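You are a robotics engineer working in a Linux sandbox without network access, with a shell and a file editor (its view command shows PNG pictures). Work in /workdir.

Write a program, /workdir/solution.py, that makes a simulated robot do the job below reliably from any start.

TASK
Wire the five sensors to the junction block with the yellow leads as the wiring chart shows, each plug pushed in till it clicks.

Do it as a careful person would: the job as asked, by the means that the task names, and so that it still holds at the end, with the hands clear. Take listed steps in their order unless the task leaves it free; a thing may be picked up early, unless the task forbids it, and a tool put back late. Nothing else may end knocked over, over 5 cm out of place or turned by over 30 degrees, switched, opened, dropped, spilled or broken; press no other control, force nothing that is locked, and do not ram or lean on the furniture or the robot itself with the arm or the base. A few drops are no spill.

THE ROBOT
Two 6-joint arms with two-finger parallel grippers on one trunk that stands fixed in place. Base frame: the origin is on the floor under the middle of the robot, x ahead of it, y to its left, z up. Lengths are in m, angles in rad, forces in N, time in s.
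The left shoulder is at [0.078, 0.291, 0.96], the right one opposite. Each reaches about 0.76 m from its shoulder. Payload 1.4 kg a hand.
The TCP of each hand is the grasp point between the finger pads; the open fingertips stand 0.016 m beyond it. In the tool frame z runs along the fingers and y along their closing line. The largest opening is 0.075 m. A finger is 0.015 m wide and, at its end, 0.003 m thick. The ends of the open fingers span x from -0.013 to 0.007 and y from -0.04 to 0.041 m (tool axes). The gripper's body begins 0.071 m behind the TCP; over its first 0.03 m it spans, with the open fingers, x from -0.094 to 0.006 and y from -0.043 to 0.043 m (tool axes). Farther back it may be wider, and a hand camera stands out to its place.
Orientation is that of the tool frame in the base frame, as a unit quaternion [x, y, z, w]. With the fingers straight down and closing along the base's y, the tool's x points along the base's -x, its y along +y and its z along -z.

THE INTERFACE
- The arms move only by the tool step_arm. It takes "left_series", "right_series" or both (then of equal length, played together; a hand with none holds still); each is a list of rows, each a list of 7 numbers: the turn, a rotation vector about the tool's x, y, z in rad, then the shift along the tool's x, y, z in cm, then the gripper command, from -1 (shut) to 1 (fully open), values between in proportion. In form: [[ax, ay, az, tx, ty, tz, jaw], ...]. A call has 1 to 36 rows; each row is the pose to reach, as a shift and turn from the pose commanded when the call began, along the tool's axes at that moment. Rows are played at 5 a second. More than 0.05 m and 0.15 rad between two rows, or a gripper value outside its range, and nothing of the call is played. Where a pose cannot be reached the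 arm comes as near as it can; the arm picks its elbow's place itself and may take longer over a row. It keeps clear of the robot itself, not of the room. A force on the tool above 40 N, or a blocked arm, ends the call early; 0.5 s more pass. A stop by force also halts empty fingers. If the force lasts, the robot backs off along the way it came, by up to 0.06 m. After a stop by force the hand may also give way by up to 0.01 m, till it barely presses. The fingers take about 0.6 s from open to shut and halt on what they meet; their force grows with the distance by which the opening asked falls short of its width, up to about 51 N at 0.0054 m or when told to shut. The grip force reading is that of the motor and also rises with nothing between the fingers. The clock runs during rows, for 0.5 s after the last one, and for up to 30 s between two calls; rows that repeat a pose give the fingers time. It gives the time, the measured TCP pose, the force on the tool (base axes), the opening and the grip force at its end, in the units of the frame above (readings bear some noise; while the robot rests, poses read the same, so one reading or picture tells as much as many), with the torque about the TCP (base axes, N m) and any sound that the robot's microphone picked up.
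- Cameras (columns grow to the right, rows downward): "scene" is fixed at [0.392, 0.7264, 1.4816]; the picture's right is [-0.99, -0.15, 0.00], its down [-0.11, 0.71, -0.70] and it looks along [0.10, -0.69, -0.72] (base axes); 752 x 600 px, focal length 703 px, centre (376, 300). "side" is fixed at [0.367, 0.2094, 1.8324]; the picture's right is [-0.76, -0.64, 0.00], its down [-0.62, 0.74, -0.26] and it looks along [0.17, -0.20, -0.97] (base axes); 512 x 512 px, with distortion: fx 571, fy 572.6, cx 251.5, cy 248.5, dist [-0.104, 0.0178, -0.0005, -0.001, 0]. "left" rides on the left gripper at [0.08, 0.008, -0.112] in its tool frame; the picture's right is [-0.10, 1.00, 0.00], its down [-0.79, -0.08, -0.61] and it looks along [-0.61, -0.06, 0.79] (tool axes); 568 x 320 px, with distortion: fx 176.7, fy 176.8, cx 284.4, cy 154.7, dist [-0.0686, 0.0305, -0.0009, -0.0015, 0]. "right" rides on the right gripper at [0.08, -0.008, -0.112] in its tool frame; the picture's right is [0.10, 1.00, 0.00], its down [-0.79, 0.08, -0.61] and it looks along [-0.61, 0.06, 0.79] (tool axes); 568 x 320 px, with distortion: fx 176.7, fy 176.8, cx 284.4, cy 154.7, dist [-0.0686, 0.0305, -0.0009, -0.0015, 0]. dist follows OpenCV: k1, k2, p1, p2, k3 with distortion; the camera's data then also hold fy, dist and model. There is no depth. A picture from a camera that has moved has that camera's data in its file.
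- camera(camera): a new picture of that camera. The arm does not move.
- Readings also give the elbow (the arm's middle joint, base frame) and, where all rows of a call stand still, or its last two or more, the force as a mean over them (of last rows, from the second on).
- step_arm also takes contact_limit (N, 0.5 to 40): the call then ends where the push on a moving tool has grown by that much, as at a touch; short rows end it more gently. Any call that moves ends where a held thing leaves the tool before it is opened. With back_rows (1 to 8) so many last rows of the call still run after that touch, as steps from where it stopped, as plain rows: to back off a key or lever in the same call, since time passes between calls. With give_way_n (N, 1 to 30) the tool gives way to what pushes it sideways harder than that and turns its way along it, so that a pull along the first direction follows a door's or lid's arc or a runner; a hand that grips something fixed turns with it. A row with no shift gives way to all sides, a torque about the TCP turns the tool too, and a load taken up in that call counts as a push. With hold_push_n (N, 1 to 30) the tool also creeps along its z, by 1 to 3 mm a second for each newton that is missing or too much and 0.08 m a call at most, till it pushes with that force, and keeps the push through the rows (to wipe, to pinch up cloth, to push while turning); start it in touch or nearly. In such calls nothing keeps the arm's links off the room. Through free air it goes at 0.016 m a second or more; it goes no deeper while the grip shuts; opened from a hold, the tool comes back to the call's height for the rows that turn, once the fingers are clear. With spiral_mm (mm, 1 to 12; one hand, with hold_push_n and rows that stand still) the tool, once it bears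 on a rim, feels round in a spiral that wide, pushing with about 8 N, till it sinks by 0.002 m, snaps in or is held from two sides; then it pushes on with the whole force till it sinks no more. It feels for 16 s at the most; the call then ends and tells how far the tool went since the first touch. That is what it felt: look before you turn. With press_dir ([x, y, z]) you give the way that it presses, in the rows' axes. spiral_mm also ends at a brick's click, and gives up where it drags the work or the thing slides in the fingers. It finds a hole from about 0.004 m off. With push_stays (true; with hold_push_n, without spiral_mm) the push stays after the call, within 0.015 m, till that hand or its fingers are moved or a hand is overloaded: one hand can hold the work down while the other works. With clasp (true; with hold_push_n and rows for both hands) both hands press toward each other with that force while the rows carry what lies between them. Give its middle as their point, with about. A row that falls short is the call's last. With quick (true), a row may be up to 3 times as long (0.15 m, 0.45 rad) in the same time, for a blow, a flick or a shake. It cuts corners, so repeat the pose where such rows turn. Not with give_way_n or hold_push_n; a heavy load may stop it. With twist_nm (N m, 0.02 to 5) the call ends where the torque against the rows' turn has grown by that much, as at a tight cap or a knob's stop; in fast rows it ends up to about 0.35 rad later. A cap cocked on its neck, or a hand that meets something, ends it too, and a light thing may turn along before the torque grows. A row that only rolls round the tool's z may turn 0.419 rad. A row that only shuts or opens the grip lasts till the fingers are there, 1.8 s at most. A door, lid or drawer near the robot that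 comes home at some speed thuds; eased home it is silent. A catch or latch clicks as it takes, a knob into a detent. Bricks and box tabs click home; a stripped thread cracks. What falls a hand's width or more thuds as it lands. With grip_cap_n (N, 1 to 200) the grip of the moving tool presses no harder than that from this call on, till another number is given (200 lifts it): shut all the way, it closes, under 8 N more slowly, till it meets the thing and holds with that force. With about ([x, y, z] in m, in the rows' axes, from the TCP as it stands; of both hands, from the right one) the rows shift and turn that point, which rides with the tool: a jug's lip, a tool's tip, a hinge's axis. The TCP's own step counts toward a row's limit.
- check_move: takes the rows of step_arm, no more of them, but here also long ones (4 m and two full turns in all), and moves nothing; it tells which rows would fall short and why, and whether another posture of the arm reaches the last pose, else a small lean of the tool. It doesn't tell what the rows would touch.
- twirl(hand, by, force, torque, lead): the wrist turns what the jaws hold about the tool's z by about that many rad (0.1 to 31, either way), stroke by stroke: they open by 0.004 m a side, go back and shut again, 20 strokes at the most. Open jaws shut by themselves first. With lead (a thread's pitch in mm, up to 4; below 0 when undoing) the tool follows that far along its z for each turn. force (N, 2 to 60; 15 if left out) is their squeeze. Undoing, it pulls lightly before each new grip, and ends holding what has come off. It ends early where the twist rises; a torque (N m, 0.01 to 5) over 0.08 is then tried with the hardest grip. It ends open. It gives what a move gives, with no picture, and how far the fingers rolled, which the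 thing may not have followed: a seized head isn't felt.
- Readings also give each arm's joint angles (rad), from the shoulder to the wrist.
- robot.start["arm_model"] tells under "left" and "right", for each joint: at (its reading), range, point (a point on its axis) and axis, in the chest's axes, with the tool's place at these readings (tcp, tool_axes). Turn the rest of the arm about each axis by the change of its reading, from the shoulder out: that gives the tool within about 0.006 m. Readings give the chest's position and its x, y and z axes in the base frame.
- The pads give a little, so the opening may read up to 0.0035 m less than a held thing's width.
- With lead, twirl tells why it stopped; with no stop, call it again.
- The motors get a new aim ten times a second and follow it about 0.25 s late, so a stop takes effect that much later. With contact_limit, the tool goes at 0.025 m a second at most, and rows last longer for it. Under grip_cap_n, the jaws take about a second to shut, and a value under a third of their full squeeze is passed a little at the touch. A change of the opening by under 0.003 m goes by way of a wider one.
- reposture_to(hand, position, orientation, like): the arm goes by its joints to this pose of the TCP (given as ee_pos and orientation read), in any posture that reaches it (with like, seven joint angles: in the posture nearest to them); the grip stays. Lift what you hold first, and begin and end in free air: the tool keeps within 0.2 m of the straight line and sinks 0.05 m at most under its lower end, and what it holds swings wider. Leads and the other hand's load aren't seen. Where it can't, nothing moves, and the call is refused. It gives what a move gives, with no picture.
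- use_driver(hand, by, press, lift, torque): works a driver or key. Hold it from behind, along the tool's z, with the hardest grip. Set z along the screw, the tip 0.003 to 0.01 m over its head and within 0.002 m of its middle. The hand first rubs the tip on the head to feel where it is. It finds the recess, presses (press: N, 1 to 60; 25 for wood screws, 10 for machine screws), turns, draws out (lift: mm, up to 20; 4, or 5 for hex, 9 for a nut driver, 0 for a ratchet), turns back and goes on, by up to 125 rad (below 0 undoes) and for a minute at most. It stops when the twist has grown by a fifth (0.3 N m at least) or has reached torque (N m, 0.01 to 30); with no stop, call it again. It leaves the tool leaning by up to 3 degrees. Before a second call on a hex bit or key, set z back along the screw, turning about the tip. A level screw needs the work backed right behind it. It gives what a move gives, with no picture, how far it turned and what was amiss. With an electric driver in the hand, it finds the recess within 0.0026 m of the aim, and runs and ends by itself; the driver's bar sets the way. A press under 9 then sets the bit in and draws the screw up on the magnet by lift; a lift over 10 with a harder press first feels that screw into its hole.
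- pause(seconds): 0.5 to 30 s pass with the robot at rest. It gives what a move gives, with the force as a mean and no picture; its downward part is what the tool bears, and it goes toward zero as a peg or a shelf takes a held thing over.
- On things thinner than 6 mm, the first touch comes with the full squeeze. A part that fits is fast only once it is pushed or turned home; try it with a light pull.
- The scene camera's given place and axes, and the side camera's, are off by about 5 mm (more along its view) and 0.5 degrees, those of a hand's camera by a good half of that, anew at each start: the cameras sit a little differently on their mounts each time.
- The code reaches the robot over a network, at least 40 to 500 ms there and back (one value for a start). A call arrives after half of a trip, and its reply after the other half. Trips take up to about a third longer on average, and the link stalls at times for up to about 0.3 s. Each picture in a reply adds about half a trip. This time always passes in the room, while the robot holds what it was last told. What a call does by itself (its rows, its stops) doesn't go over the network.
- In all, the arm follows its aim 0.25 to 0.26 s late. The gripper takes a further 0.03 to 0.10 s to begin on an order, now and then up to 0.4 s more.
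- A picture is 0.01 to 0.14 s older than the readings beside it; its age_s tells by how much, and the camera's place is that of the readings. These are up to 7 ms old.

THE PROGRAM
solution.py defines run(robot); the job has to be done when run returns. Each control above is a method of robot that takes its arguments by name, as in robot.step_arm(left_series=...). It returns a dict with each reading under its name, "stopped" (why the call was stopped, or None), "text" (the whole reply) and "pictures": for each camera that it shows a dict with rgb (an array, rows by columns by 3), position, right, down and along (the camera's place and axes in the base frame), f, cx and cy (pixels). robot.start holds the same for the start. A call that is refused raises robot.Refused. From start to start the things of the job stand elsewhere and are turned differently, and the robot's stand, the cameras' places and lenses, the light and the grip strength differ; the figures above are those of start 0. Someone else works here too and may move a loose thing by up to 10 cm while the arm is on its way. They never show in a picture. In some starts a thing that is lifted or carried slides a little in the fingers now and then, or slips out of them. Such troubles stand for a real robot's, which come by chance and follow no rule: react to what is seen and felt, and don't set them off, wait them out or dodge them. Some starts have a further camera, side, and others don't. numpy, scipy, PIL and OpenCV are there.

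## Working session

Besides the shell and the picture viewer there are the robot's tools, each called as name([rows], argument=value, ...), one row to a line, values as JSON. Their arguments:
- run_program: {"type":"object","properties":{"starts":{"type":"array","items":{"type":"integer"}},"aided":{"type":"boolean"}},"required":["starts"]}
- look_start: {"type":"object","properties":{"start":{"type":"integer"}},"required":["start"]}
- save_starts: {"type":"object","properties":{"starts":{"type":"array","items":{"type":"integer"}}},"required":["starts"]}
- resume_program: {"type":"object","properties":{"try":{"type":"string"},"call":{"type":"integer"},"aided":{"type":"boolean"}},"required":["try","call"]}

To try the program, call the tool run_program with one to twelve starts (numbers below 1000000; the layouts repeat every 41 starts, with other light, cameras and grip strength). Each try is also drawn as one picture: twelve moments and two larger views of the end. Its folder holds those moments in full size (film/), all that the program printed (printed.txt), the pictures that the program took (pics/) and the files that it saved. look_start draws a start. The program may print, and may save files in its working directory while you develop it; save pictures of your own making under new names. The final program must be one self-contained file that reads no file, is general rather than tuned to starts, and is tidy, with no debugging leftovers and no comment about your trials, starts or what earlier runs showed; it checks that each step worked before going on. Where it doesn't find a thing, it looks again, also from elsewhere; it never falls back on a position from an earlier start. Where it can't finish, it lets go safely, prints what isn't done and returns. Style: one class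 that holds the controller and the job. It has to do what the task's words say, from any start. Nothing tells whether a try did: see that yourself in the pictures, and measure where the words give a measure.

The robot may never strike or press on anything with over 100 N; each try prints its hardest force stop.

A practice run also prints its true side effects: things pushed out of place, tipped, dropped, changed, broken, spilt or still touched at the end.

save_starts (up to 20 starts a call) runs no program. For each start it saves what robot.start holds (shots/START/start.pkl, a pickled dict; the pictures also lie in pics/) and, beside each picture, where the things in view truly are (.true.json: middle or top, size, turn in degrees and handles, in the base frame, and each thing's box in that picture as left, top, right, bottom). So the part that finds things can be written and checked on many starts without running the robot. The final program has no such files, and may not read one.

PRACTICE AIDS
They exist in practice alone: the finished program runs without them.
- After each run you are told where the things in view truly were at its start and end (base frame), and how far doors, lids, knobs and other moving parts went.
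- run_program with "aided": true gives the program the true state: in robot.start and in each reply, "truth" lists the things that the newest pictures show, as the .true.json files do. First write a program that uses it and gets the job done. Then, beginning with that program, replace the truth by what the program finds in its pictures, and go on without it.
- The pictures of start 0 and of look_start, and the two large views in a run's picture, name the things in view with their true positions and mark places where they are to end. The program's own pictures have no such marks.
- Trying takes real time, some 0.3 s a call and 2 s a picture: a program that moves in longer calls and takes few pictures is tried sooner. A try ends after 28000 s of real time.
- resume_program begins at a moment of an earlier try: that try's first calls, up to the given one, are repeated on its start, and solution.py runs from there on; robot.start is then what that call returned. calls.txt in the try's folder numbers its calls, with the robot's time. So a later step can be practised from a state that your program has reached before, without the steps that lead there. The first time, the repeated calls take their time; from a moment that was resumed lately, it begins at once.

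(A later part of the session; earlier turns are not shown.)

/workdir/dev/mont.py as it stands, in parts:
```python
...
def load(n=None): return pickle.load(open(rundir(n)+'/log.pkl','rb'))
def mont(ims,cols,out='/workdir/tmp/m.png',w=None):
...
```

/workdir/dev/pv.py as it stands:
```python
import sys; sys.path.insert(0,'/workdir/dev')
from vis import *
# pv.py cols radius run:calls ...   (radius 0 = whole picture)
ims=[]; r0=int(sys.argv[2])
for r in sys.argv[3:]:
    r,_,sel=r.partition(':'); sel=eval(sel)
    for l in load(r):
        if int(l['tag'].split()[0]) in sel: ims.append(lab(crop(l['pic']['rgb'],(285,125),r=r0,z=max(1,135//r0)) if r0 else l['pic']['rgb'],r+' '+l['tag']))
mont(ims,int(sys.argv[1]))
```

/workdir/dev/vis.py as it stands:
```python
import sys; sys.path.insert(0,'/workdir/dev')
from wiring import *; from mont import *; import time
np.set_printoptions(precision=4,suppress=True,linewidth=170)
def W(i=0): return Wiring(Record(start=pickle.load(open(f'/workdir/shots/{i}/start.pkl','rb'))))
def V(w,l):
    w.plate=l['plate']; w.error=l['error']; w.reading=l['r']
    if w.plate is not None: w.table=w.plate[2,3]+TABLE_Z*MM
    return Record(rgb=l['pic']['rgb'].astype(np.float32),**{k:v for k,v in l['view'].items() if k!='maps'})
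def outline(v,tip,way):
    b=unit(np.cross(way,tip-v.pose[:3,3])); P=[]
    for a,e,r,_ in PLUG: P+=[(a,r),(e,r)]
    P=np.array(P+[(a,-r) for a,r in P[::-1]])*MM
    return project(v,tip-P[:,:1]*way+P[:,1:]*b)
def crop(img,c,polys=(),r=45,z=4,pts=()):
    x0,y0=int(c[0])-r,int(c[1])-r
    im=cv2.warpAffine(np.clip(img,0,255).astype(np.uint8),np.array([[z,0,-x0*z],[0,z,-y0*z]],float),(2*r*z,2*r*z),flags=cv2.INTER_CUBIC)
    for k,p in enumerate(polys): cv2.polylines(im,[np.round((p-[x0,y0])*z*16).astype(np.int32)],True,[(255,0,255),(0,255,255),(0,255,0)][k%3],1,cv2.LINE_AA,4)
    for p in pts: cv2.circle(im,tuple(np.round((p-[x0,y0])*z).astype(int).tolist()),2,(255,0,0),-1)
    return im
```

run_program(starts=[0,10,13,14,15,4,2,16,1,18,8,17], aided=true)

```text
start 0: the program ran to its end; ended at 2512 s after 1099 calls; force stops 0; side effects: none; picture: runs/028_start0/film.png
truly, at the start (base frame, m): sensor lead middle [0.532, 0.096, 0.743]; sensor plug middle [0.506, 0.372, 0.747], turned -171.0 degrees; sensor plug middle [0.557, -0.18, 0.747], turned 17.0 degrees; sensor lead middle [0.594, -0.066, 0.743]; sensor plug middle [0.583, 0.2, 0.747], turned 19.0 degrees; sensor plug middle [0.59, -0.336, 0.747], turned 11.0 degrees; sensor lead middle [0.631, -0.052, 0.743]; sensor plug middle [0.63, 0.225, 0.747], turned 6.0 degrees; sensor plug middle [0.631, -0.33, 0.747], turned 4.0 degrees; sensor lead middle [0.575, 0.084, 0.744]; sensor plug middle [0.543, 0.359, 0.747], turned 1.0 degrees; sensor plug middle [0.611, -0.19, 0.747], turned -87.0 degrees; sensor lead middle [0.72, -0.034, 0.743]; sensor plug middle [0.751, 0.241, 0.747], turned -5.0 degrees; sensor plug middle [0.69, -0.31, 0.747], turned -6.0 degrees; foot bush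 middle [0.447, -0.558, 0.755], turned 180.0 degrees
truly, at the end (base frame, m): sensor lead middle [0.541, 0.098, 0.792]; sensor plug middle [0.467, 0.155, 0.794], turned -44.0 degrees; sensor plug middle [0.464, 0.074, 0.785], turned -180.0 degrees; sensor lead middle [0.552, 0.077, 0.819]; sensor plug middle [0.467, 0.224, 0.793], turned -90.0 degrees; sensor plug middle [0.465, -0.052, 0.786], turned -179.0 degrees; sensor lead middle [0.551, -0.136, 0.831]; sensor plug middle [0.465, -0.01, 0.785], turned 0.0 degrees; sensor plug middle [0.467, -0.285, 0.793], turned -136.0 degrees; sensor lead middle [0.548, -0.109, 0.828]; sensor plug middle [0.464, -0.094, 0.785], turned -11.0 degrees; sensor plug middle [0.467, -0.195, 0.794], turned -46.0 degrees; sensor lead middle [0.605, 0.164, 0.798]; sensor plug middle [0.843, 0.206, 0.747], turned -101.0 degrees; sensor plug middle [0.464, 0.032, 0.785], turned -135.0 degrees
Not plugged in: the blue sensor.

start 10: the program ran to its end; ended at 1227 s after 692 calls; force stops 0; side effects: none; picture: runs/028_start10/film.png
truly, at the start (base frame, m): sensor lead middle [0.546, -0.042, 0.745]; sensor plug middle [0.493, 0.229, 0.753], turned -134.0 degrees; sensor plug middle [0.596, -0.314, 0.747], turned 8.0 degrees; sensor lead middle [0.562, 0.131, 0.743]; sensor plug middle [0.525, 0.406, 0.747], turned 15.0 degrees; sensor plug middle [0.585, -0.145, 0.747], turned 7.0 degrees; sensor lead middle [0.66, -0.029, 0.745]; sensor plug middle [0.616, 0.245, 0.747], turned 5.0 degrees; sensor plug middle [0.705, -0.302, 0.747], turned -175.0 degrees; sensor lead middle [0.658, 0.051, 0.743]; sensor plug middle [0.668, 0.327, 0.747], turned 7.0 degrees; sensor plug middle [0.657, -0.225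, 0.747], turned 13.0 degrees; sensor lead middle [0.689, 0.141, 0.744]; sensor plug middle [0.74, 0.413, 0.747], turned 0.0 degrees; sensor plug middle [0.618, -0.127, 0.747], turned -110.0 degrees; foot bush middle [0.447, -0.508, 0.755], turned 180.0 degrees
truly, at the end (base frame, m): sensor lead middle [0.546, 0.137, 0.795]; sensor plug middle [0.467, 0.205, 0.794], turned -135.0 degrees; sensor plug middle [0.464, 0.124, 0.785], turned -169.0 degrees; sensor lead middle [0.509, -0.028, 0.798]; sensor plug middle [0.464, -0.044, 0.785], turned 0.0 degrees; sensor plug middle [0.466, -0.145, 0.793], turned -1.0 degrees; sensor lead middle [0.538, 0.125, 0.789]; sensor plug middle [0.467, 0.275, 0.793], turned -1.0 degrees; sensor plug middle [0.463, -0.002, 0.785], turned 45.0 degrees; sensor lead middle [0.511, 0.149, 0.807]; sensor plug middle [0.467, 0.344, 0.793], turned -91.0 degrees; sensor plug middle [0.464, 0.082, 0.785], turned -135.0 degrees; sensor lead middle [0.514, -0.044, 0.808]; sensor plug middle [0.464, 0.04, 0.786], turned -1.0 degrees; sensor plug middle [0.466, -0.235, 0.793], turned -45.0 degrees
All five sensors are wired.

start 13: the program ran to its end; ended at 1742 s after 770 calls; force stops 0; side effects: none; picture: runs/028_start13/film.png
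truly, at the start (base frame, m): sensor lead middle [0.544, -0.013, 0.743]; sensor plug middle [0.539, 0.265, 0.747], turned 2.0 degrees; sensor plug middle [0.549, -0.29, 0.747], turned 1.0 degrees; sensor lead middle [0.57, -0.168, 0.743]; sensor plug middle [0.587, 0.109, 0.747], turned -3.0 degrees; sensor plug middle [0.552, -0.445, 0.747], turned -3.0 degrees; sensor lead middle [0.616, -0.001, 0.743]; sensor plug middle [0.615, 0.276, 0.747], turned 7.0 degrees; sensor plug middle [0.599, -0.277, 0.747], turned -8.0 degrees; sensor lead middle [0.644, -0.108, 0.743]; sensor plug middle [0.677, 0.167, 0.747], turned -96.0 degrees; sensor plug middle [0.612, -0.383, 0.747], turned -14.0 degrees; sensor lead middle [0.67, 0.073, 0.743]; sensor plug middle [0.644, 0.348, 0.747], turned -7.0 degrees; sensor plug middle [0.687, -0.203, 0.747], turned -10.0 degrees; pump cover middle [0.15, 0.765, 0.747], turned -5.0 degrees
truly, at the end (base frame, m): sensor lead middle [0.531, 0.03, 0.815]; sensor plug middle [0.466, 0.105, 0.793], turned -90.0 degrees; sensor plug middle [0.464, 0.023, 0.785], turned -180.0 degrees; sensor lead middle [0.557, -0.183, 0.818]; sensor plug middle [0.464, -0.144, 0.785], turned -22.0 degrees; sensor plug middle [0.467, -0.245, 0.794], turned -90.0 degrees; sensor lead middle [0.343, -0.069, 0.673]; sensor plug middle [0.319, -0.054, 0.414], turned 119.0 degrees; sensor plug middle [0.463, -0.101, 0.786], turned 179.0 degrees; sensor lead middle [0.54, 0.007, 0.743]; sensor plug middle [0.624, 0.169, 0.747], turned 51.0 degrees; sensor plug middle [0.598, -0.254, 0.747], turned 47.0 degrees; sensor lead middle [0.587, -0.113, 0.744]; sensor plug middle [0.651, 0.142, 0.747], turned 129.0 degrees; sensor plug middle [0.542, -0.385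, 0.747], turned -4.0 degrees; pump cover middle [0.15, 0.765, 0.747], turned -5.0 degrees
Not plugged in: port 2, port 3, the blue sensor, the red sensor, the green sensor.

start 14: the program ran to its end; ended at 1759 s after 934 calls; force stops 0; side effects: none; picture: runs/028_start14/film.png
truly, at the start (base frame, m): sensor lead middle [0.501, 0.113, 0.744]; sensor plug middle [0.491, 0.389, 0.747], turned -4.0 degrees; sensor plug middle [0.514, -0.163, 0.747], turned -36.0 degrees; sensor lead middle [0.503, 0.017, 0.744]; sensor plug middle [0.52, 0.293, 0.747], turned 2.0 degrees; sensor plug middle [0.497, -0.26, 0.747], turned 8.0 degrees; sensor lead middle [0.512, 0.091, 0.744]; sensor plug middle [0.563, 0.363, 0.747], turned 38.0 degrees; sensor plug middle [0.464, -0.182, 0.747], turned -4.0 degrees; sensor lead middle [0.639, -0.052, 0.743]; sensor plug middle [0.667, 0.224, 0.747], turned 4.0 degrees; sensor plug middle [0.603, -0.327, 0.747], turned -3.0 degrees; sensor lead middle [0.705, 0.064, 0.743]; sensor plug middle [0.678, 0.34, 0.747], turned 10.0 degrees; sensor plug middle [0.732, -0.212, 0.747], turned 10.0 degrees; foot bush middle [0.397, -0.508, 0.755], turned 180.0 degrees
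truly, at the end (base frame, m): sensor lead middle [0.474, 0.187, 0.787]; sensor plug middle [0.418, 0.345, 0.794], turned -132.0 degrees; sensor plug middle [0.414, 0.124, 0.785], turned 178.0 degrees; sensor lead middle [0.492, 0.09, 0.836]; sensor plug middle [0.417, 0.205, 0.794], turned 137.0 degrees; sensor plug middle [0.415, -0.002, 0.786], turned -133.0 degrees; sensor lead middle [0.46, -0.031, 0.788]; sensor plug middle [0.413, -0.044, 0.785], turned 1.0 degrees; sensor plug middle [0.415, -0.145, 0.794], turned -2.0 degrees; sensor lead middle [0.485, -0.07, 0.802]; sensor plug middle [0.414, 0.04, 0.785], turned 0.0 degrees; sensor plug middle [0.417, -0.235, 0.794], turned -90.0 degrees; sensor lead middle [0.469, 0.225, 0.804]; sensor plug middle [0.416, 0.275, 0.795], turned 1.0 degrees; sensor plug middle [0.414, 0.082, 0.785], turned 180.0 degrees
All five sensors are wired.

start 15: the program ran to its end; ended at 2788 s after 1483 calls; force stops 1, the hardest at 40 N; side effects: none; picture: runs/028_start15/film.png
truly, at the start (base frame, m): sensor lead middle [0.475, 0.039, 0.744]; sensor plug middle [0.49, 0.315, 0.747], turned -95.0 degrees; sensor plug middle [0.47, -0.237, 0.747], turned -1.0 degrees; sensor lead middle [0.515, 0.101, 0.743]; sensor plug middle [0.471, 0.375, 0.747], turned 9.0 degrees; sensor plug middle [0.559, -0.172, 0.747], turned 10.0 degrees; sensor lead middle [0.493, 0.113, 0.745]; sensor plug middle [0.532, 0.387, 0.747], turned -3.0 degrees; sensor plug middle [0.464, -0.161, 0.747], turned -96.0 degrees; sensor lead middle [0.632, -0.132, 0.743]; sensor plug middle [0.635, 0.144, 0.747], turned -5.0 degrees; sensor plug middle [0.633, -0.409, 0.747], turned -7.0 degrees; sensor lead middle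 [0.674, -0.059, 0.745]; sensor plug middle [0.731, 0.211, 0.747], turned -7.0 degrees; sensor plug middle [0.605, -0.327, 0.747], turned -108.0 degrees
truly, at the end (base frame, m): sensor lead middle [0.493, 0.107, 0.789]; sensor plug middle [0.416, 0.155, 0.793], turned -136.0 degrees; sensor plug middle [0.414, 0.074, 0.785], turned 179.0 degrees; sensor lead middle [0.473, 0.146, 0.818]; sensor plug middle [0.417, 0.225, 0.794], turned 130.0 degrees; sensor plug middle [0.415, -0.051, 0.789], turned -180.0 degrees; sensor lead middle [0.472, -0.107, 0.78]; sensor plug middle [0.414, -0.094, 0.785], turned -45.0 degrees; sensor plug middle [0.416, -0.195, 0.794], turned 45.0 degrees; sensor lead middle [0.45, -0.087, 0.815]; sensor plug middle [0.414, -0.011, 0.785], turned 43.0 degrees; sensor plug middle [0.416, -0.284, 0.794], turned -41.0 degrees; sensor lead middle [0.45, 0.113, 0.806]; sensor plug middle [0.416, 0.296, 0.794], turned -45.0 degrees; sensor plug middle [0.415, 0.032, 0.785], turned 45.0 degrees; pump cover middle [0.1, 0.815, 0.747], turned -5.0 degrees
All five sensors are wired.

start 4: the program ran to its end; ended at 3223 s after 1541 calls; force stops 0; side effects: none; picture: runs/028_start4/film.png
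truly, at the start (base frame, m): sensor lead middle [0.488, 0.157, 0.743]; sensor plug middle [0.494, 0.43, 0.747], turned 6.0 degrees; sensor plug middle [0.486, -0.115, 0.747], turned 19.0 degrees; sensor lead middle [0.51, -0.017, 0.744]; sensor plug middle [0.463, 0.255, 0.747], turned -82.0 degrees; sensor plug middle [0.547, -0.291, 0.747], turned 8.0 degrees; sensor lead middle [0.581, 0.063, 0.743]; sensor plug middle [0.584, 0.341, 0.747], turned 0.0 degrees; sensor plug middle [0.578, -0.214, 0.747], turned 0.0 degrees; sensor lead middle [0.609, 0.152, 0.743]; sensor plug middle [0.623, 0.429, 0.747], turned -2.0 degrees; sensor plug middle [0.594, -0.124, 0.747], turned -3.0 degrees; sensor lead middle [0.676, 0.181, 0.745]; sensor plug middle [0.649, 0.457, 0.747], turned 6.0 degrees; sensor plug middle [0.699, -0.093, 0.747], turned -179.0 degrees; foot bush middle [0.397, -0.458, 0.755], turned 180.0 degrees
truly, at the end (base frame, m): sensor lead middle [0.475, 0.276, 0.789]; sensor plug middle [0.417, 0.255, 0.794], turned 7.0 degrees; sensor plug middle [0.415, 0.174, 0.786], turned -173.0 degrees; sensor lead middle [0.472, 0.014, 0.795]; sensor plug middle [0.415, 0.006, 0.786], turned -5.0 degrees; sensor plug middle [0.417, -0.093, 0.797], turned -89.0 degrees; sensor lead middle [0.464, 0.202, 0.786]; sensor plug middle [0.416, 0.325, 0.794], turned -45.0 degrees; sensor plug middle [0.415, 0.048, 0.785], turned 177.0 degrees; sensor lead middle [0.481, 0.101, 0.774]; sensor plug middle [0.393, 0.087, 0.779], turned 90.0 degrees; sensor plug middle [0.656, -0.014, 0.747], turned 36.0 degrees; sensor lead middle [0.427, -0.008, 0.798]; sensor plug middle [0.416, -0.184, 0.795], turned 26.0 degrees; sensor plug middle [0.477, 0.046, 0.751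], turned -169.0 degrees; foot bush middle [0.397, -0.503, 0.755], turned 180.0 degrees
Not plugged in: port 2, port 3, the blue sensor.

start 2: the program ran to its end; ended at 1112 s after 668 calls; force stops 0; side effects: none; picture: runs/028_start2/film.png
truly, at the start (base frame, m): sensor lead middle [0.504, 0.098, 0.743]; sensor plug middle [0.524, 0.374, 0.747], turned -3.0 degrees; sensor plug middle [0.484, -0.179, 0.747], turned -4.0 degrees; sensor lead middle [0.549, -0.028, 0.743]; sensor plug middle [0.552, 0.249, 0.747], turned 0.0 degrees; sensor plug middle [0.545, -0.305, 0.747], turned 0.0 degrees; sensor lead middle [0.581, 0.048, 0.743]; sensor plug middle [0.59, 0.325, 0.747], turned -95.0 degrees; sensor plug middle [0.577, -0.229, 0.747], turned 0.0 degrees; sensor lead middle [0.601, -0.053, 0.743]; sensor plug middle [0.631, 0.223, 0.747], turned 2.0 degrees; sensor plug middle [0.577, -0.329, 0.747], turned -3.0 degrees; sensor lead middle [0.597, 0.137, 0.745]; sensor plug middle [0.564, 0.412, 0.747], turned -169.0 degrees; sensor plug middle [0.658, -0.131, 0.747], turned 18.0 degrees
truly, at the end (base frame, m): sensor lead middle [0.486, 0.133, 0.791]; sensor plug middle [0.417, 0.205, 0.793], turned -90.0 degrees; sensor plug middle [0.413, 0.124, 0.785], turned 179.0 degrees; sensor lead middle [0.486, -0.071, 0.788]; sensor plug middle [0.413, -0.045, 0.785], turned 1.0 degrees; sensor plug middle [0.416, -0.145, 0.793], turned -91.0 degrees; sensor lead middle [0.455, 0.101, 0.844]; sensor plug middle [0.417, 0.275, 0.793], turned -46.0 degrees; sensor plug middle [0.414, -0.002, 0.785], turned 179.0 degrees; sensor lead middle [0.5, -0.087, 0.818]; sensor plug middle [0.414, 0.04, 0.785], turned 0.0 degrees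; sensor plug middle [0.417, -0.235, 0.794], turned 180.0 degrees; sensor lead middle [0.473, 0.161, 0.825]; sensor plug middle [0.417, 0.345, 0.794], turned -90.0 degrees; sensor plug middle [0.415, 0.082, 0.785], turned 135.0 degrees; pump cover middle [0.1, 0.865, 0.747], turned -5.0 degrees
All five sensors are wired.

start 16: the program ran to its end; ended at 1244 s after 683 calls; force stops 0; side effects: none; picture: runs/028_start16/film.png
truly, at the start (base frame, m): sensor lead middle [0.475, 0.154, 0.743]; sensor plug middle [0.465, 0.43, 0.747], turned 10.0 degrees; sensor plug middle [0.538, -0.111, 0.747], turned 32.0 degrees; sensor lead middle [0.456, -0.057, 0.743]; sensor plug middle [0.415, 0.218, 0.747], turned 23.0 degrees; sensor plug middle [0.505, -0.33, 0.747], turned 22.0 degrees; sensor lead middle [0.485, 0.026, 0.745]; sensor plug middle [0.537, 0.296, 0.747], turned -20.0 degrees; sensor plug middle [0.422, -0.242, 0.747], turned 1.0 degrees; sensor lead middle [0.627, 0.126, 0.743]; sensor plug middle [0.583, 0.397, 0.747], turned 16.0 degrees; sensor plug middle [0.666, -0.147, 0.747], turned 13.0 degrees; sensor lead middle [0.574, 0.193, 0.743]; sensor plug middle [0.529, 0.466, 0.747], turned 8.0 degrees; sensor plug middle [0.623, -0.08, 0.747], turned 10.0 degrees; foot bush middle [0.347, -0.458, 0.755], turned 180.0 degrees
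truly, at the end (base frame, m): sensor lead middle [0.449, 0.172, 0.827]; sensor plug middle [0.367, 0.325, 0.794], turned -46.0 degrees; sensor plug middle [0.365, 0.048, 0.786], turned -179.0 degrees; sensor lead middle [0.435, 0.173, 0.798]; sensor plug middle [0.367, 0.255, 0.794], turned -179.0 degrees; sensor plug middle [0.363, 0.174, 0.785], turned 176.0 degrees; sensor lead middle [0.43, 0.014, 0.804]; sensor plug middle [0.365, 0.006, 0.785], turned 1.0 degrees; sensor plug middle [0.367, -0.095, 0.793], turned -46.0 degrees; sensor lead middle [0.445, 0.255, 0.875]; sensor plug middle [0.368, 0.395, 0.794], turned -45.0 degrees; sensor plug middle [0.364, 0.132, 0.785], turned -180.0 degrees; sensor lead middle [0.452, -0.034, 0.833]; sensor plug middle [0.364, 0.09, 0.785], turned 0.0 degrees; sensor plug middle [0.367, -0.185, 0.794], turned -147.0 degrees; foot bush middle [0.347, -0.503, 0.755], turned 180.0 degrees
All five sensors are wired.

start 1: the program ran to its end; ended at 1139 s after 704 calls; force stops 0; side effects: none; picture: runs/028_start1/film.png
truly, at the start (base frame, m): sensor lead middle [0.427, 0.189, 0.743]; sensor plug middle [0.438, 0.466, 0.747], turned 5.0 degrees; sensor plug middle [0.402, -0.087, 0.747], turned 1.0 degrees; sensor lead middle [0.411, 0.005, 0.746]; sensor plug middle [0.377, 0.275, 0.747], turned 175.0 degrees; sensor plug middle [0.493, -0.258, 0.747], turned 13.0 degrees; sensor lead middle [0.484, 0.271, 0.743]; sensor plug middle [0.471, 0.549, 0.747], turned 11.0 degrees; sensor plug middle [0.499, -0.006, 0.747], turned 8.0 degrees; sensor lead middle [0.466, 0.081, 0.743]; sensor plug middle [0.5, 0.354, 0.747], turned -102.0 degrees; sensor plug middle [0.419, -0.191, 0.747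], turned -5.0 degrees; sensor lead middle [0.559, 0.254, 0.743]; sensor plug middle [0.537, 0.53, 0.747], turned 5.0 degrees; sensor plug middle [0.58, -0.023, 0.747], turned 5.0 degrees; spacer sleeve middle [0.342, -0.408, 0.767], turned 180.0 degrees
truly, at the end (base frame, m): sensor lead middle [0.361, 0.182, 0.828]; sensor plug middle [0.316, 0.304, 0.795], turned 177.0 degrees; sensor plug middle [0.315, 0.223, 0.785], turned -47.0 degrees; sensor lead middle [0.343, 0.092, 0.819]; sensor plug middle [0.314, 0.056, 0.785], turned -88.0 degrees; sensor plug middle [0.316, -0.044, 0.793], turned -85.0 degrees; sensor lead middle [0.326, -0.053, 0.823]; sensor plug middle [0.315, 0.14, 0.785], turned -1.0 degrees; sensor plug middle [0.315, -0.135, 0.794], turned 33.0 degrees; sensor lead middle [0.394, 0.211, 0.829]; sensor plug middle [0.317, 0.374, 0.793], turned -133.0 degrees; sensor plug middle [0.315, 0.098, 0.785], turned -180.0 degrees; sensor lead middle [0.407, 0.306, 0.835]; sensor plug middle [0.318, 0.445, 0.793], turned -45.0 degrees; sensor plug middle [0.315, 0.182, 0.785], turned -180.0 degrees; guide bush middle [0.297, -0.498, 0.753], turned 180.0 degrees
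All five sensors are wired.

start 18: the program ran to its end; ended at 4071 s after 1842 calls; force stops 1, the hardest at 40 N; side effects: none; picture: runs/028_start18/film.png
truly, at the start (base frame, m): sensor lead middle [0.446, 0.021, 0.743]; sensor plug middle [0.455, 0.298, 0.747], turned -3.0 degrees; sensor plug middle [0.439, -0.256, 0.747], turned -2.0 degrees; sensor lead middle [0.449, 0.052, 0.744]; sensor plug middle [0.397, 0.324, 0.747], turned -93.0 degrees; sensor plug middle [0.519, -0.214, 0.747], turned -71.0 degrees; sensor lead middle [0.564, -0.13, 0.745]; sensor plug middle [0.503, 0.139, 0.747], turned -164.0 degrees; sensor plug middle [0.61, -0.403, 0.747], turned 11.0 degrees; sensor lead middle [0.518, -0.15, 0.744]; sensor plug middle [0.556, 0.123, 0.747], turned -116.0 degrees; sensor plug middle [0.472, -0.422, 0.747], turned -12.0 degrees; sensor lead middle [0.541, 0.028, 0.744]; sensor plug middle [0.524, 0.304, 0.747], turned -1.0 degrees; sensor plug middle [0.551, -0.249, 0.747], turned -169.0 degrees; foot bush middle [0.347, -0.608, 0.755], turned 180.0 degrees
truly, at the end (base frame, m): sensor lead middle [0.407, -0.016, 0.791]; sensor plug middle [0.365, 0.105, 0.795], turned -45.0 degrees; sensor plug middle [0.364, 0.023, 0.787], turned 170.0 degrees; sensor lead middle [0.41, -0.144, 0.785]; sensor plug middle [0.363, -0.144, 0.785], turned -91.0 degrees; sensor plug middle [0.366, -0.245, 0.793], turned 44.0 degrees; sensor lead middle [0.362, -0.086, 0.806]; sensor plug middle [0.363, -0.06, 0.787], turned -92.0 degrees; sensor plug middle [0.364, -0.019, 0.785], turned 90.0 degrees; sensor lead middle [0.441, 0.015, 0.785]; sensor plug middle [0.367, 0.174, 0.794], turned -73.0 degrees; sensor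 plug middle [0.366, -0.102, 0.786], turned 154.0 degrees; sensor lead middle [0.394, -0.207, 0.798]; sensor plug middle [0.372, -0.286, 0.762], turned 58.0 degrees; sensor plug middle [0.366, -0.334, 0.796], turned -171.0 degrees; pump cover middle [0.05, 0.765, 0.747], turned -5.0 degrees
Not plugged in: the blue sensor.

start 8: the program ran to its end; ended at 1339 s after 834 calls; force stops 0; side effects: none; picture: runs/028_start8/film.png
truly, at the start (base frame, m): sensor lead middle [0.386, 0.0, 0.743]; sensor plug middle [0.392, 0.278, 0.747], turned 0.0 degrees; sensor plug middle [0.38, -0.277, 0.747], turned -1.0 degrees; sensor lead middle [0.433, -0.026, 0.744]; sensor plug middle [0.446, 0.251, 0.747], turned -11.0 degrees; sensor plug middle [0.421, -0.302, 0.747], turned -14.0 degrees; sensor lead middle [0.426, -0.138, 0.743]; sensor plug middle [0.472, 0.133, 0.747], turned -7.0 degrees; sensor plug middle [0.387, -0.41, 0.747], turned -1.0 degrees; sensor lead middle [0.536, 0.059, 0.743]; sensor plug middle [0.569, 0.335, 0.747], turned -6.0 degrees; sensor plug middle [0.504, -0.216, 0.747], turned -6.0 degrees; sensor lead middle [0.578, -0.147, 0.743]; sensor plug middle [0.593, 0.13, 0.747], turned -2.0 degrees; sensor plug middle [0.562, -0.423, 0.747], turned -3.0 degrees; foot bush middle [0.297, -0.608, 0.755], turned 180.0 degrees
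truly, at the end (base frame, m): sensor lead middle [0.387, 0.063, 0.786]; sensor plug middle [0.316, 0.105, 0.793], turned -44.0 degrees; sensor plug middle [0.314, 0.024, 0.785], turned 180.0 degrees; sensor lead middle [0.369, 0.016, 0.787]; sensor plug middle [0.315, 0.175, 0.793], turned -41.0 degrees; sensor plug middle [0.314, -0.103, 0.786], turned 180.0 degrees; sensor lead middle [0.398, -0.168, 0.805]; sensor plug middle [0.314, -0.144, 0.785], turned 1.0 degrees; sensor plug middle [0.317, -0.245, 0.794], turned -136.0 degrees; sensor lead middle [0.395, -0.185, 0.81]; sensor plug middle [0.313, -0.06, 0.785], turned -47.0 degrees; sensor plug middle [0.316, -0.335, 0.793], turned -45.0 degrees; sensor lead middle [0.406, 0.117, 0.822]; sensor plug middle [0.317, 0.245, 0.793], turned 0.0 degrees; sensor plug middle [0.314, -0.017, 0.786], turned 170.0 degrees; foot bush middle [0.297, -0.608, 0.755], turned 180.0 degrees
All five sensors are wired.

start 17: the program ran to its end; ended at 2662 s after 1430 calls; force stops 0; side effects: none; picture: runs/028_start17/film.png
truly, at the start (base frame, m): sensor lead middle [0.365, 0.17, 0.743]; sensor plug middle [0.378, 0.446, 0.747], turned 51.0 degrees; sensor plug middle [0.362, -0.106, 0.747], turned 5.0 degrees; sensor lead middle [0.38, 0.084, 0.743]; sensor plug middle [0.39, 0.36, 0.747], turned -7.0 degrees; sensor plug middle [0.384, -0.193, 0.747], turned -3.0 degrees; sensor lead middle [0.438, 0.162, 0.743]; sensor plug middle [0.453, 0.438, 0.747], turned -3.0 degrees; sensor plug middle [0.424, -0.115, 0.747], turned 3.0 degrees; sensor lead middle [0.407, 0.082, 0.747]; sensor plug middle [0.464, 0.353, 0.747], turned 173.0 degrees; sensor plug middle [0.337, -0.184, 0.747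], turned -10.0 degrees; sensor lead middle [0.532, -0.006, 0.743]; sensor plug middle [0.487, 0.268, 0.747], turned 12.0 degrees; sensor plug middle [0.583, -0.278, 0.747], turned 12.0 degrees; wiring chart middle [0.676, 0.114, 0.873], turned -101.0 degrees
truly, at the end (base frame, m): sensor lead middle [0.304, 0.25, 0.786]; sensor plug middle [0.265, 0.254, 0.793], turned -110.0 degrees; sensor plug middle [0.263, 0.174, 0.785], turned -67.0 degrees; sensor lead middle [0.301, 0.032, 0.79]; sensor plug middle [0.263, 0.006, 0.786], turned -50.0 degrees; sensor plug middle [0.266, -0.094, 0.794], turned -10.0 degrees; sensor lead middle [0.29, 0.019, 0.805]; sensor plug middle [0.263, 0.089, 0.786], turned -126.0 degrees; sensor plug middle [0.266, -0.184, 0.796], turned 0.0 degrees; sensor lead middle [0.306, 0.137, 0.79]; sensor plug middle [0.266, 0.325, 0.793], turned 151.0 degrees; sensor plug middle [0.265, 0.048, 0.786], turned -160.0 degrees; sensor lead middle [0.316, 0.296, 0.813]; sensor plug middle [0.267, 0.395, 0.794], turned 90.0 degrees; sensor plug middle [0.264, 0.132, 0.785], turned -67.0 degrees; foot bush middle [0.247, -0.503, 0.755], turned 180.0 degrees
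All five sensors are wired.
```

```bash
cd /workdir && cat dev/sm.py && python dev/sm.py 28 0 | cut -c1-190 | tail -32; python dev/sm.py 28 13 | cut -c1-190 | head -24
```

```text
# one line per attempt
import sys,re,glob
for d in sorted(glob.glob('/workdir/runs/%03d_start%s'%(int(sys.argv[1]),sys.argv[2] if len(sys.argv)>2 else '*'))):
    print('==',d[-11:]); cur=''
    for l in open(d+'/out.txt'):
        t=l.split(); n=t[0][1:] if t else ''
        if re.search(r'\] (PLUG|SHIFT|DRAG)',l):
            if cur: print(cur)
            x=re.findall(r'-?\d*\.\d*',(l+'[').split('[',2)[2])[:2]; h=re.search(r"'(l|r)",l)
            cur=f"{n} {t[2][0]}{t[3] if t[2]=='PLUG' else ''}{h.group(1) if h else '-'} {float(x[0])*1000:.0f},{float(x[1])*1000:.0f}" if len(x)>1 else l.strip()
        elif ' high ' in l: cur+=' high'
        elif ' shut ' in l: cur+=' o%.1f'%(1000*float(t[3]))
        elif 'walled est' in l and 'err' in l: cur+=(' U' if 'unw' in l else ' w')
        elif 'touch est' in l and 'err' in l: cur+=' t'+l.split('tilt')[-1].split()[0]
        elif 'snap' in l: cur+=' OK'
        elif '>>' in l: cur+=' R' if 'out of reach' in l else ' LEFT' if 'left the tool' in l else ' {'+' '.join(t[4:])[:60]+'}'
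        elif 'Error' in l or 'NOTE' in l: cur+=' !'+l.strip()[:100]
    print(cur, l.split(']')[0])
23 P0r 93,-170 o12.6 w t7 OK
72 P7l 60,357 o12.2 w t2 OK
121 P4l 82,363 o12.2 w t1 OK
175 P8r 157,-209 o13.0 w t3 OK
232 P3r 125,-322 o12.2 w t3 OK
281 P6l 132,235 o13.0 w t0 OK
335 P2l 166,227 o12.6 w t3 OK
383 P9r 172,-294 o13.0 w t1 OK
428 S- 226,-300 o13.0
458 P1r 125,-286 o12.6 w t1 OK
503 D- 352,205
518 D- 367,205
545 D- 368,205
572 D- 367,206
600 D- 367,206
625 D- 366,206
652 D- 366,206 high
681 D- 367,207
706 D- 366,207
731 D- 368,207
758 D- 374,207
785 D- 367,209
811 D- 367,210
836 D- 372,209
863 D- 372,209
890 D- 371,210
917 D- 372,210
945 D- 370,212 high
975 D- 376,214
1013 D- 375,215 high
1042 D- 374,216
1081 D- 374,216 [1099 2511s
== 028_start13
24 P0r 85,-227 high o12.1 w t2 OK
75 P7l 82,365 o12.2 w t0 OK
120 P4l 122,162 high o12.6 w t1 OK
169 P8r 97,-369 o12.2 w t3 OK
216 P3r 135,-214 o12.8 w t1 OK
263 P6l 149,345 o12.8 w t5 OK
311 S- 211,220 o12.9 {heard: pop}
339 P6r -141,-47
346 P6l -135,-33
363 S- -135,-33
380 D- -135,-33
409 P6r -135,-33
426 P6r -141,-42
443 S- -136,-33 ![460 909s] survey 6 UNSURE NOTE WRONGMATE 179,402 0 margin 0 NOTE WRONGMATE 0,-42 0 5s
460 D- 179,402 ![488 978s] survey 6 UNSURE 85,346:m0.73l3 single margin 4 NOTE WRONGMATE 0,-42 4 4s
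488 S- 223,-142 o12.9
510 P6l -141,-43
515 P6r -141,-43
532 S- -136,-34
549 D- -136,-34
577 P6r -136,-34
594 P6r -141,-42
611 S- -136,-32
```

```bash
cd /workdir && cat dev/lg.sh; dev/lg.sh 028_start0 426 520 "press|pick fit|lifted|touch|over |again|flat |CHECKP|False" 210; dev/lg.sh 028_start13 261 340 "pick fit|lifted|CHECKP|False" 180; python - <<'E'
import sys; sys.path.insert(0,'/workdir/dev')
from vis import *
ims=[]
for r,sel in (('28_0',range(426,505)),('28_13',range(255,340))):
    for l in load(r):
        if l['cam']=='scene' and int(l['tag'].split()[0]) in sel: ims.append(lab(l['pic']['rgb'][40:600,100:700],r+' '+l['tag']))
mont(ims,4,w=480)
E
```

```text
#!/bin/bash
# lg.sh run_start from to
r=$(printf "%03d_start%s" ${1%_*} ${1#*_})
awk -v a=$2 -v b=$3 '{n=substr($1,2)+0; if(n>=a&&n<=b){$2="";print}}' /workdir/runs/$r/out.txt | grep -vE "${4:-CHECKPOINT}" | cut -c1-${5:-140}dev/lg.sh: line 3: printf: 028: invalid octal number
awk: fatal: cannot open file `/workdir/runs/002_startstart0/out.txt' for reading: No such file or directory
dev/lg.sh: line 3: printf: 028: invalid octal number
awk: fatal: cannot open file `/workdir/runs/002_startstart13/out.txt' for reading: No such file or directory
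```

```bash
cd /workdir && dev/lg.sh 28_0 426 520 "press|pick fit|lifted|touch|over |again|flat |CHECKP|False" 190; dev/lg.sh 28_13 285 340 "pick fit|lifted|CHECKP|False" 180
```

```text
[428  survey 1 sure 2s
[428  SHIFT [ 0.2265 -0.2996 -0.0255] right (yaw=(2.891592653589793), tilt=0, lean=(-0.38), back=0.028, radius=0.0065, toe=-0.0, cost=(0.9411059388817846)) [ 0.11 -0.28 -0.0255] [ 0.264 -0.9
[434  landed [1.1 1.5 0.4] [ 0.2 -0.2 0.2] [ 0.5 -0.9 1.7]
[435  gentle 0.0137 [ 0.6 2. -1.9] [ 0.2 -0.1 0.4]
[436  shut 0.013 49.1 [ 1.2 2.1 -1.6] [ 0.2 -0.3 0.4]
[437  tow [ 0.285 0.2433 -0.0255] [-0.0794 0.1064 0.388 ]
[448  survey 1 UNSURE 218,148:m0.63l2 single 1s
[458  survey 5 sure 2s
[458  PLUG 1 [ 0.1246 -0.2855 -0.0255] [-0.3078 -0.9515 0. ] ('right', (0.0), 0.12, (0.13))
[466  landed [ 0.5 1. -1.2] [-0.3 -0.3 0.2] [-9. -2. 3.7]
[467  gentle 0.0133 [ 1. 1.4 -1.6] [-0.4 -0.1 0. ]
[468  shut 0.0126 50.8 [ 1.7 1.5 -1.5] [-0.5 -0.3 0. ]
[470  seen est [33.3 -1.7 20.2] 74 0.29 tilt 81 err [ 1.9 1.5 -2.9] tilt 80 at [ 123. -292. -1.]
[470  pivot plan (1, 0, 0.38) [0.17 0.1 0.08 0.1 0.09 0.07 0.02 0.11 0.15 0.03]
[482  pivot 3.8 [15.7 8.4 3.3 0.3 -3.7 -3.4] 5.0
[487  walled est [12.7 -0.1 42. ] 28 0.27 tilt 7 err [ 0.5 0.3 -1.4] tilt 6 at [38. 44. 39.]
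[498  >> step_arm heard: snap
[503  survey 1 sure margin 17 1s
[503  DRAG [ 0.3519 0.2051 -0.0255] left (yaw=(0.75), tilt=0.4, lean=(-0.13), back=0.028, radius=0.002, toe=-0.0024000000000000002, cost=(1.6174581400350014)) [ 0.1952 0.2058 -0.03 ] [ 0.085
[508  landed [-0.6 1.5 2.1] [ 0.3 0.2 -0.4] [-0.1 0.4 2. ]
[511  cable 0.0
[518  survey 1 sure margin 21 1s
[518  DRAG [ 0.3668 0.2054 -0.0255] left (yaw=(0.0), tilt=0.4, lean=(0.0), back=0.028, radius=0.002, toe=-0.0024000000000000002, cost=(0.4)) [ 0.1618 0.1841 -0.03 ] [ 0.085 0.4 -0.016]
[285  flat est [11.1 1.5 43.4] 22 0 tilt 0 err [-1.3 0.6 4.1] tilt 11 at [ 28. 237. -3.]
[288  walled est [12.6 -0. 43.7] 28 0.2 tilt 7 err [-0.6 -0.4 1.7] tilt 12 at [ 35. 235. 32.]
[292  over est [12.6 -0. 43.7] 28 0.2 tilt 0 err [-0.4 -0.4 2.3] tilt 6 at [ 2. 235. 35.]
[292  again est [14. -0.1 43.8] 30 0.25 tilt 2 err [-1.1 -0.3 1.9] tilt 6 at [ 2. 235. 35.]
[302  touch est [12.6 -0. 43.7] 28 0.2 tilt 0 err [-1.4 1.2 0.9] tilt 5 at [ 3. 235. 30.]
[303  press 4 [-1.4 -1.3 -2.1] [-2.2 0.4 3.4]
[304  press 9 [-2.7 -1.4 -4.8] [0.2 0.4 8.8]
[305  >> step_arm heard: snap
[305  press 15 [ -5.2 -1.1 -10.6] [ 1.5 -0.1 9.9]
[311  survey 2 sure 1s
[311  SHIFT [ 0.2111 0.2205 -0.0255] left (yaw=(3.141592653589793), tilt=0, lean=(0.38), back=0.028, radius=0.0065, toe=-0.0, cost=(0.5700000000000003)) [ 0.085 0.2 -0.0255] [-0.00
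[317  landed [ 1.4 -0.2 -0. ] [-0.1 -0.4 0.2] [-3.1 0.8 1.6]
[318  gentle 0.0136 [ 2.1 -0.3 -1.1] [-0.2 -0.5 0.2]
[319  shut 0.0129 50.6 [ 1.9 -0.3 -1.3] [-0.2 -0.5 0.2]
[326  >> step_arm heard: pop
[329  FAINT 6 0.026821315
[329  UNSEATED 6
[329  survey 2 UNSURE FALSE -141,-47 margin 4 2s
[339  survey 6 UNSURE FALSE -141,-47 margin 4 4s
[339  PLUG 6 [-0.141 -0.0467 -0.0255] [-0.1029 -0.9947 0. ] ('right', (0.0), 0.35, (0.0))
```

View /workdir/tmp/m.png

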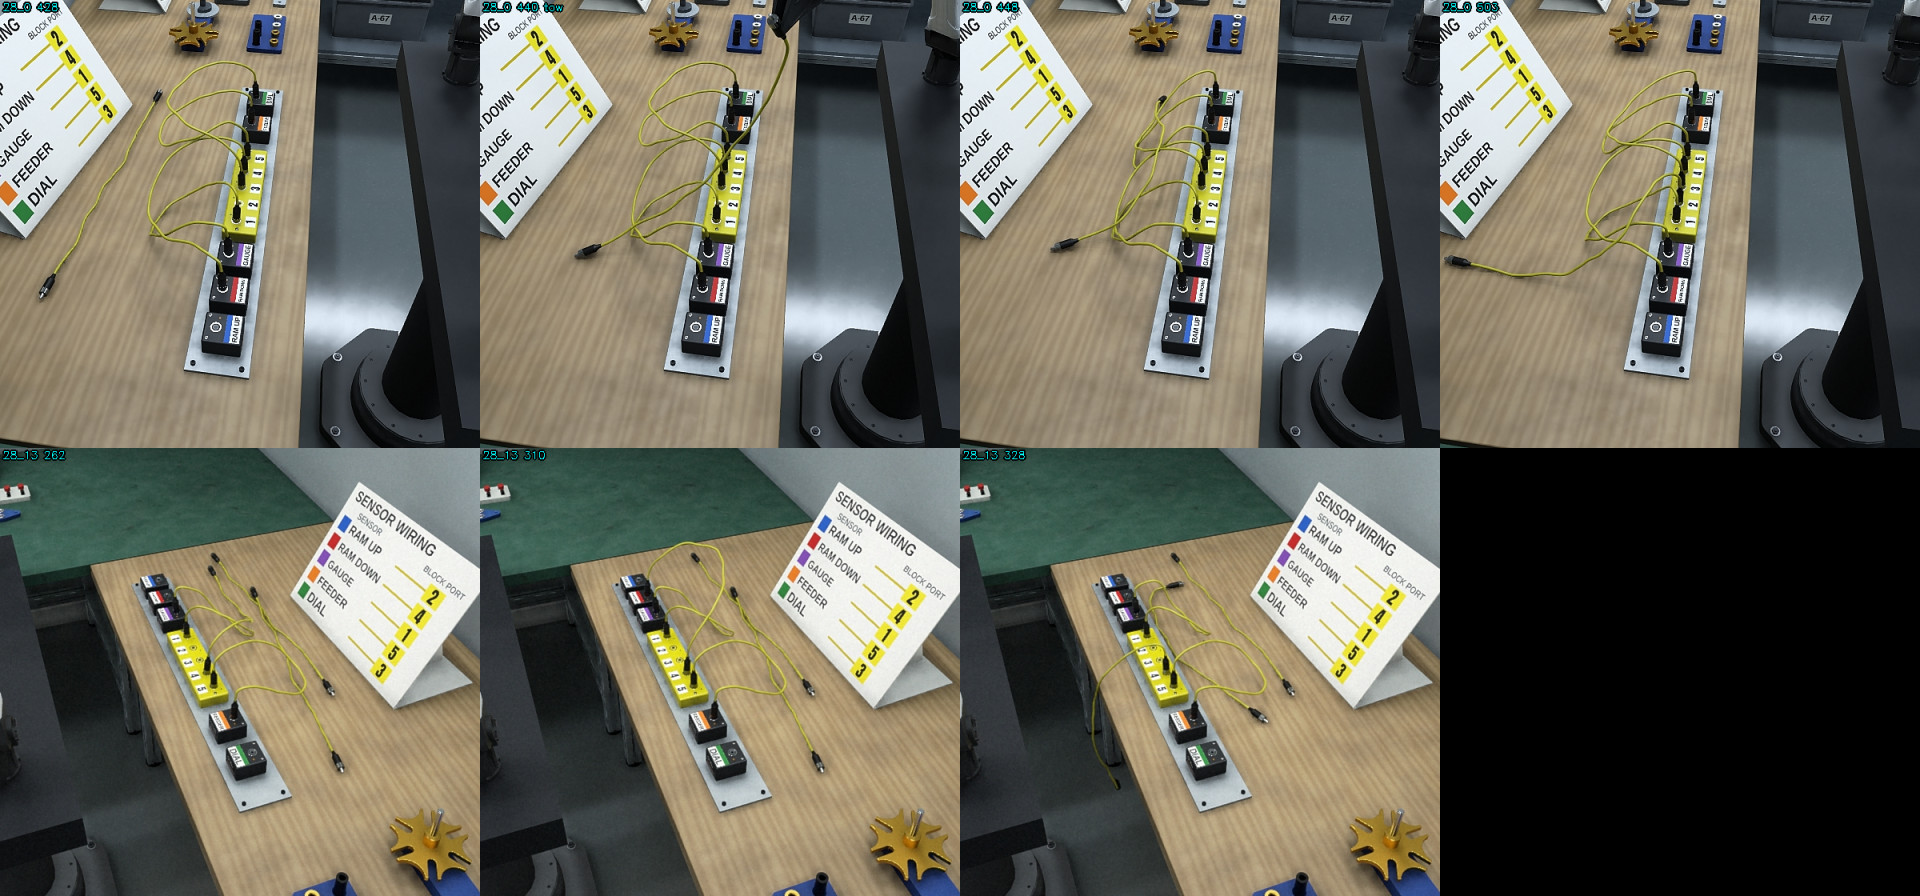

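```bash
cd /workdir && python dev/sm.py 28 4 | cut -c1-170 | head -40; python dev/sm.py 28 18 | cut -c1-170 | head -42; python dev/pv.py 3 0 '28_0:[505,511,520,526,527,547,553,554]'
```

```text
== /028_start4
23 P0r 70,-197 o12.2 w t5 OK
66 P7l 79,348 o12.2 w t2 OK
108 P4l 86,197 o12.2 w t9 OK
155 P8r 137,-360 o12.2 w t2 OK
208 P3r 164,-296 o12.5 w t1 OK
260 P6l 175,265
268 P6l 175,265 o12.5 w t6 OK
312 P2l 209,339 o12.2 w
347 P2l 124,226 o12.2 w
390 S- 85,212 o12.2
418 P2l 153,238 high LEFT o8.3
437 P2l 145,241 high LEFT o6.5
466 S- 139,244 LEFT o6.8
493 D- 131,258
521 P2l 96,245 o12.2 w
558 P2l 137,171 o12.2 w
604 S- 164,174 o12.7
621 P2l 180,130 o13.0 w t1 OK
666 P9r 192,-324 o12.2 w t3 OK
718 S- 285,-175 o12.7
739 P1l 67,-15 o12.2 {heard: pop} w ![770 1500s] survey 1 UNSURE 106,-275:m0.51l3 single margin 1 NOTE WRONGMATE -0,0 1 1s ![780 1528s] survey 5 UNSURE 103,-276:m0.68l2 s
780 S- 234,419 o12.2 ![800 1569s] survey 1 UNSURE swap 107,-274 0 margin 0 NOTE WRONGMATE -0,0 0 1s ![810 1597s] survey 5 UNSURE NOTE WRONGMATE 80,374 0 swap 64,-39 0 mar
810 P9l 80,374 o12.2 w ![848 1671s] survey 1 UNSURE NOTE WRONGMATE 113,426 0 swap 62,-35 0 margin 0 1s ![858 1698s] survey 5 UNSURE swap 62,-36 0 margin 0 NOTE WRONGMATE 
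858 P9l 114,425 o12.5 w ![909 1802s] survey 5 UNSURE swap 57,-23 0 margin 0 NOTE WRONGMATE -0,0 0 4s
909 S- 85,296 o12.2 ![927 1843s] survey 1 UNSURE swap 57,-30 0 margin 0 NOTE WRONGMATE -0,0 0 1s ![937 1872s] survey 5 UNSURE swap 57,-31 0 margin 0 NOTE WRONGMATE -0,0 0
937 P9l 95,319 o12.2 w ![985 1977s] survey 5 UNSURE NOTE WRONGMATE 113,270 0 swap 57,-24 0 margin 0 3s
985 P9l 113,270 o12.2 w ![1032 2076s] survey 5 UNSURE swap 95,-277 0 NOTE WRONGMATE 71,258 0 margin 0 4s
1032 S- 71,258 o12.5 ![1052 2119s] survey 1 UNSURE NOTE WRONGMATE 97,322 0 swap 54,-28 0 margin 0 1s ![1062 2147s] survey 5 UNSURE NOTE WRONGMATE 99,319 0 swap 95,-277 0 
1062 P9l 99,319 o12.2 ![1085 2192s] survey 1 UNSURE swap 55,-27 0 margin 0 NOTE WRONGMATE -0,0 0 1s ![1095 2221s] survey 5 UNSURE swap 95,-275 0 margin 0 NOTE WRONGMATE -
1095 P9l 72,269 o13.0 w ![1147 2326s] survey 5 UNSURE swap 55,-28 0 margin 0 NOTE WRONGMATE -0,0 0 3s
1147 S- 69,269 o13.0 ![1176 2397s] survey 5 UNSURE NOTE WRONGMATE 82,292 0 swap 55,-29 0 margin 0 3s
1176 P9l 82,292 o13.0 w ![1223 2496s] survey 5 UNSURE swap 95,-275 0 NOTE WRONGMATE 70,284 0 margin 0 4s
1223 P9l 70,284 o13.0 w ![1268 2593s] survey 5 UNSURE NOTE WRONGMATE 74,286 0 swap 56,-29 0 margin 0 3s
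1268 S- 74,286 o13.0 ![1296 2661s] survey 5 UNSURE NOTE WRONGMATE 83,301 0 swap 56,-29 0 margin 0 3s
1296 P9l 83,301 o13.0 w ![1330 2729s] survey 1 UNSURE 56,-28:m0.42l5 swap 56,-28 0 69,264:m0.41l4 NOTE WRONGMATE 69,264 0 mar ![1340 2757s] survey 5 UNSURE swap 94,-272 0
1340 P9l 70,262 o13.0 w ![1386 2854s] survey 5 UNSURE swap 56,-28 0 margin 0 NOTE WRONGMATE -0,0 0 4s
1386 S- 85,278 o12.2 ![1414 2922s] survey 5 UNSURE swap 56,-26 0 margin 0 NOTE WRONGMATE -0,0 0 3s
1414 P9l 89,298 o12.5 w {heard: pop} t15 OK
1511 D- 44,-68 {the left wrist leant on something, up to 5 N}
== 028_start18
23 P0r 76,-190 o12.2 w t5 OK
76 P7l 93,338 o12.2 w t4 OK
121 P4l 70,357 o12.2 w t7 R OK
180 P8r 158,-181 o12.2 w t9 OK
231 P3r 111,-356 o12.2 w t3 OK
280 P6l 198,181 o12.6 w t3 OK
336 P2l 166,371 o12.2 w
371 P2l 131,317
385 S- 134,315 o13.0
404 P2l 159,360
410 P2l 160,359
425 S- 163,351 o12.6
444 P2l 135,324 o12.6 LEFT
489 P2l 41,12
503 S- 48,-35
517 D- 157,-173
547 P9r 109,-159 o12.2 w t3 OK
607 P2r 52,-23
611 S- 60,-20 o12.2
632 P2r 70,40
650 P2r 68,38 high LEFT o6.8
683 S- 68,47 high o7.6
710 S- 62,67 high o12.2
744 P2r 71,59 o12.2 LEFT
783 P2r 65,-190 high o12.2 w
836 S- 74,-186 o7.9 {stopped in row 1 (right hand): the force on the tool passed }
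860 D- 140,-191 {heard: thud} ![875 1824s] survey 1 UNSURE 126,92:m0.50l1 single margin 4 NOTE WRONGMATE 2,-275 4 1s ![885 1852s] survey 5 UNSURE NOTE WRONGMATE 124,-336 
885 S- 124,-336 o12.2 ![901 1887s] survey 1 UNSURE 124,75:m0.54l1 single margin 2 NOTE WRONGMATE 2,-275 2 1s ![911 1914s] survey 5 UNSURE NOTE WRONGMATE 155,-352 2 120,70
911 S- 155,-352 o12.6 ![929 1952s] survey 1 UNSURE 190,-270:m0.61l1 single NOTE WRONGMATE 127,77 1 margin 1 1s ![939 1980s] survey 5 UNSURE 190,-270:m0.61l1 single margin
939 P2l 124,75 o7.2 R ![959 2025s] survey 1 UNSURE 190,-270:m0.60l1 single margin 0 NOTE WRONGMATE 2,-275 0 1s ![969 2053s] survey 5 UNSURE 187,-267:m0.62l1 single margin
969 P2l 128,75 o12.2 w t11 R OK
1031 S- 150,-271 o12.2
1049 S- 159,-226 o12.2
1067 P1r 133,-290 o12.2 w
1115 P1r 80,-328 o12.6 w {heard: thud}
1161 S- -118,-314 o12.2
1188 P1r 46,-326 high o13.0 w t4 OK
1242 D- 32,-170
1265 S- 32,-171 high o6.8
1295 S- 24,-114
1309 D- 23,-114 highTraceback (most recent call last):
  File "/workdir/dev/pv.py", line 9, in <module>
    mont(ims,int(sys.argv[1]))
    ~~~~^^^^^^^^^^^^^^^^^^^^^^
  File "/workdir/dev/mont.py", line 8, in mont
    W=max(i.shape[1] for i in ims); rows=[]
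ValueError: max() iterable argument is empty
```

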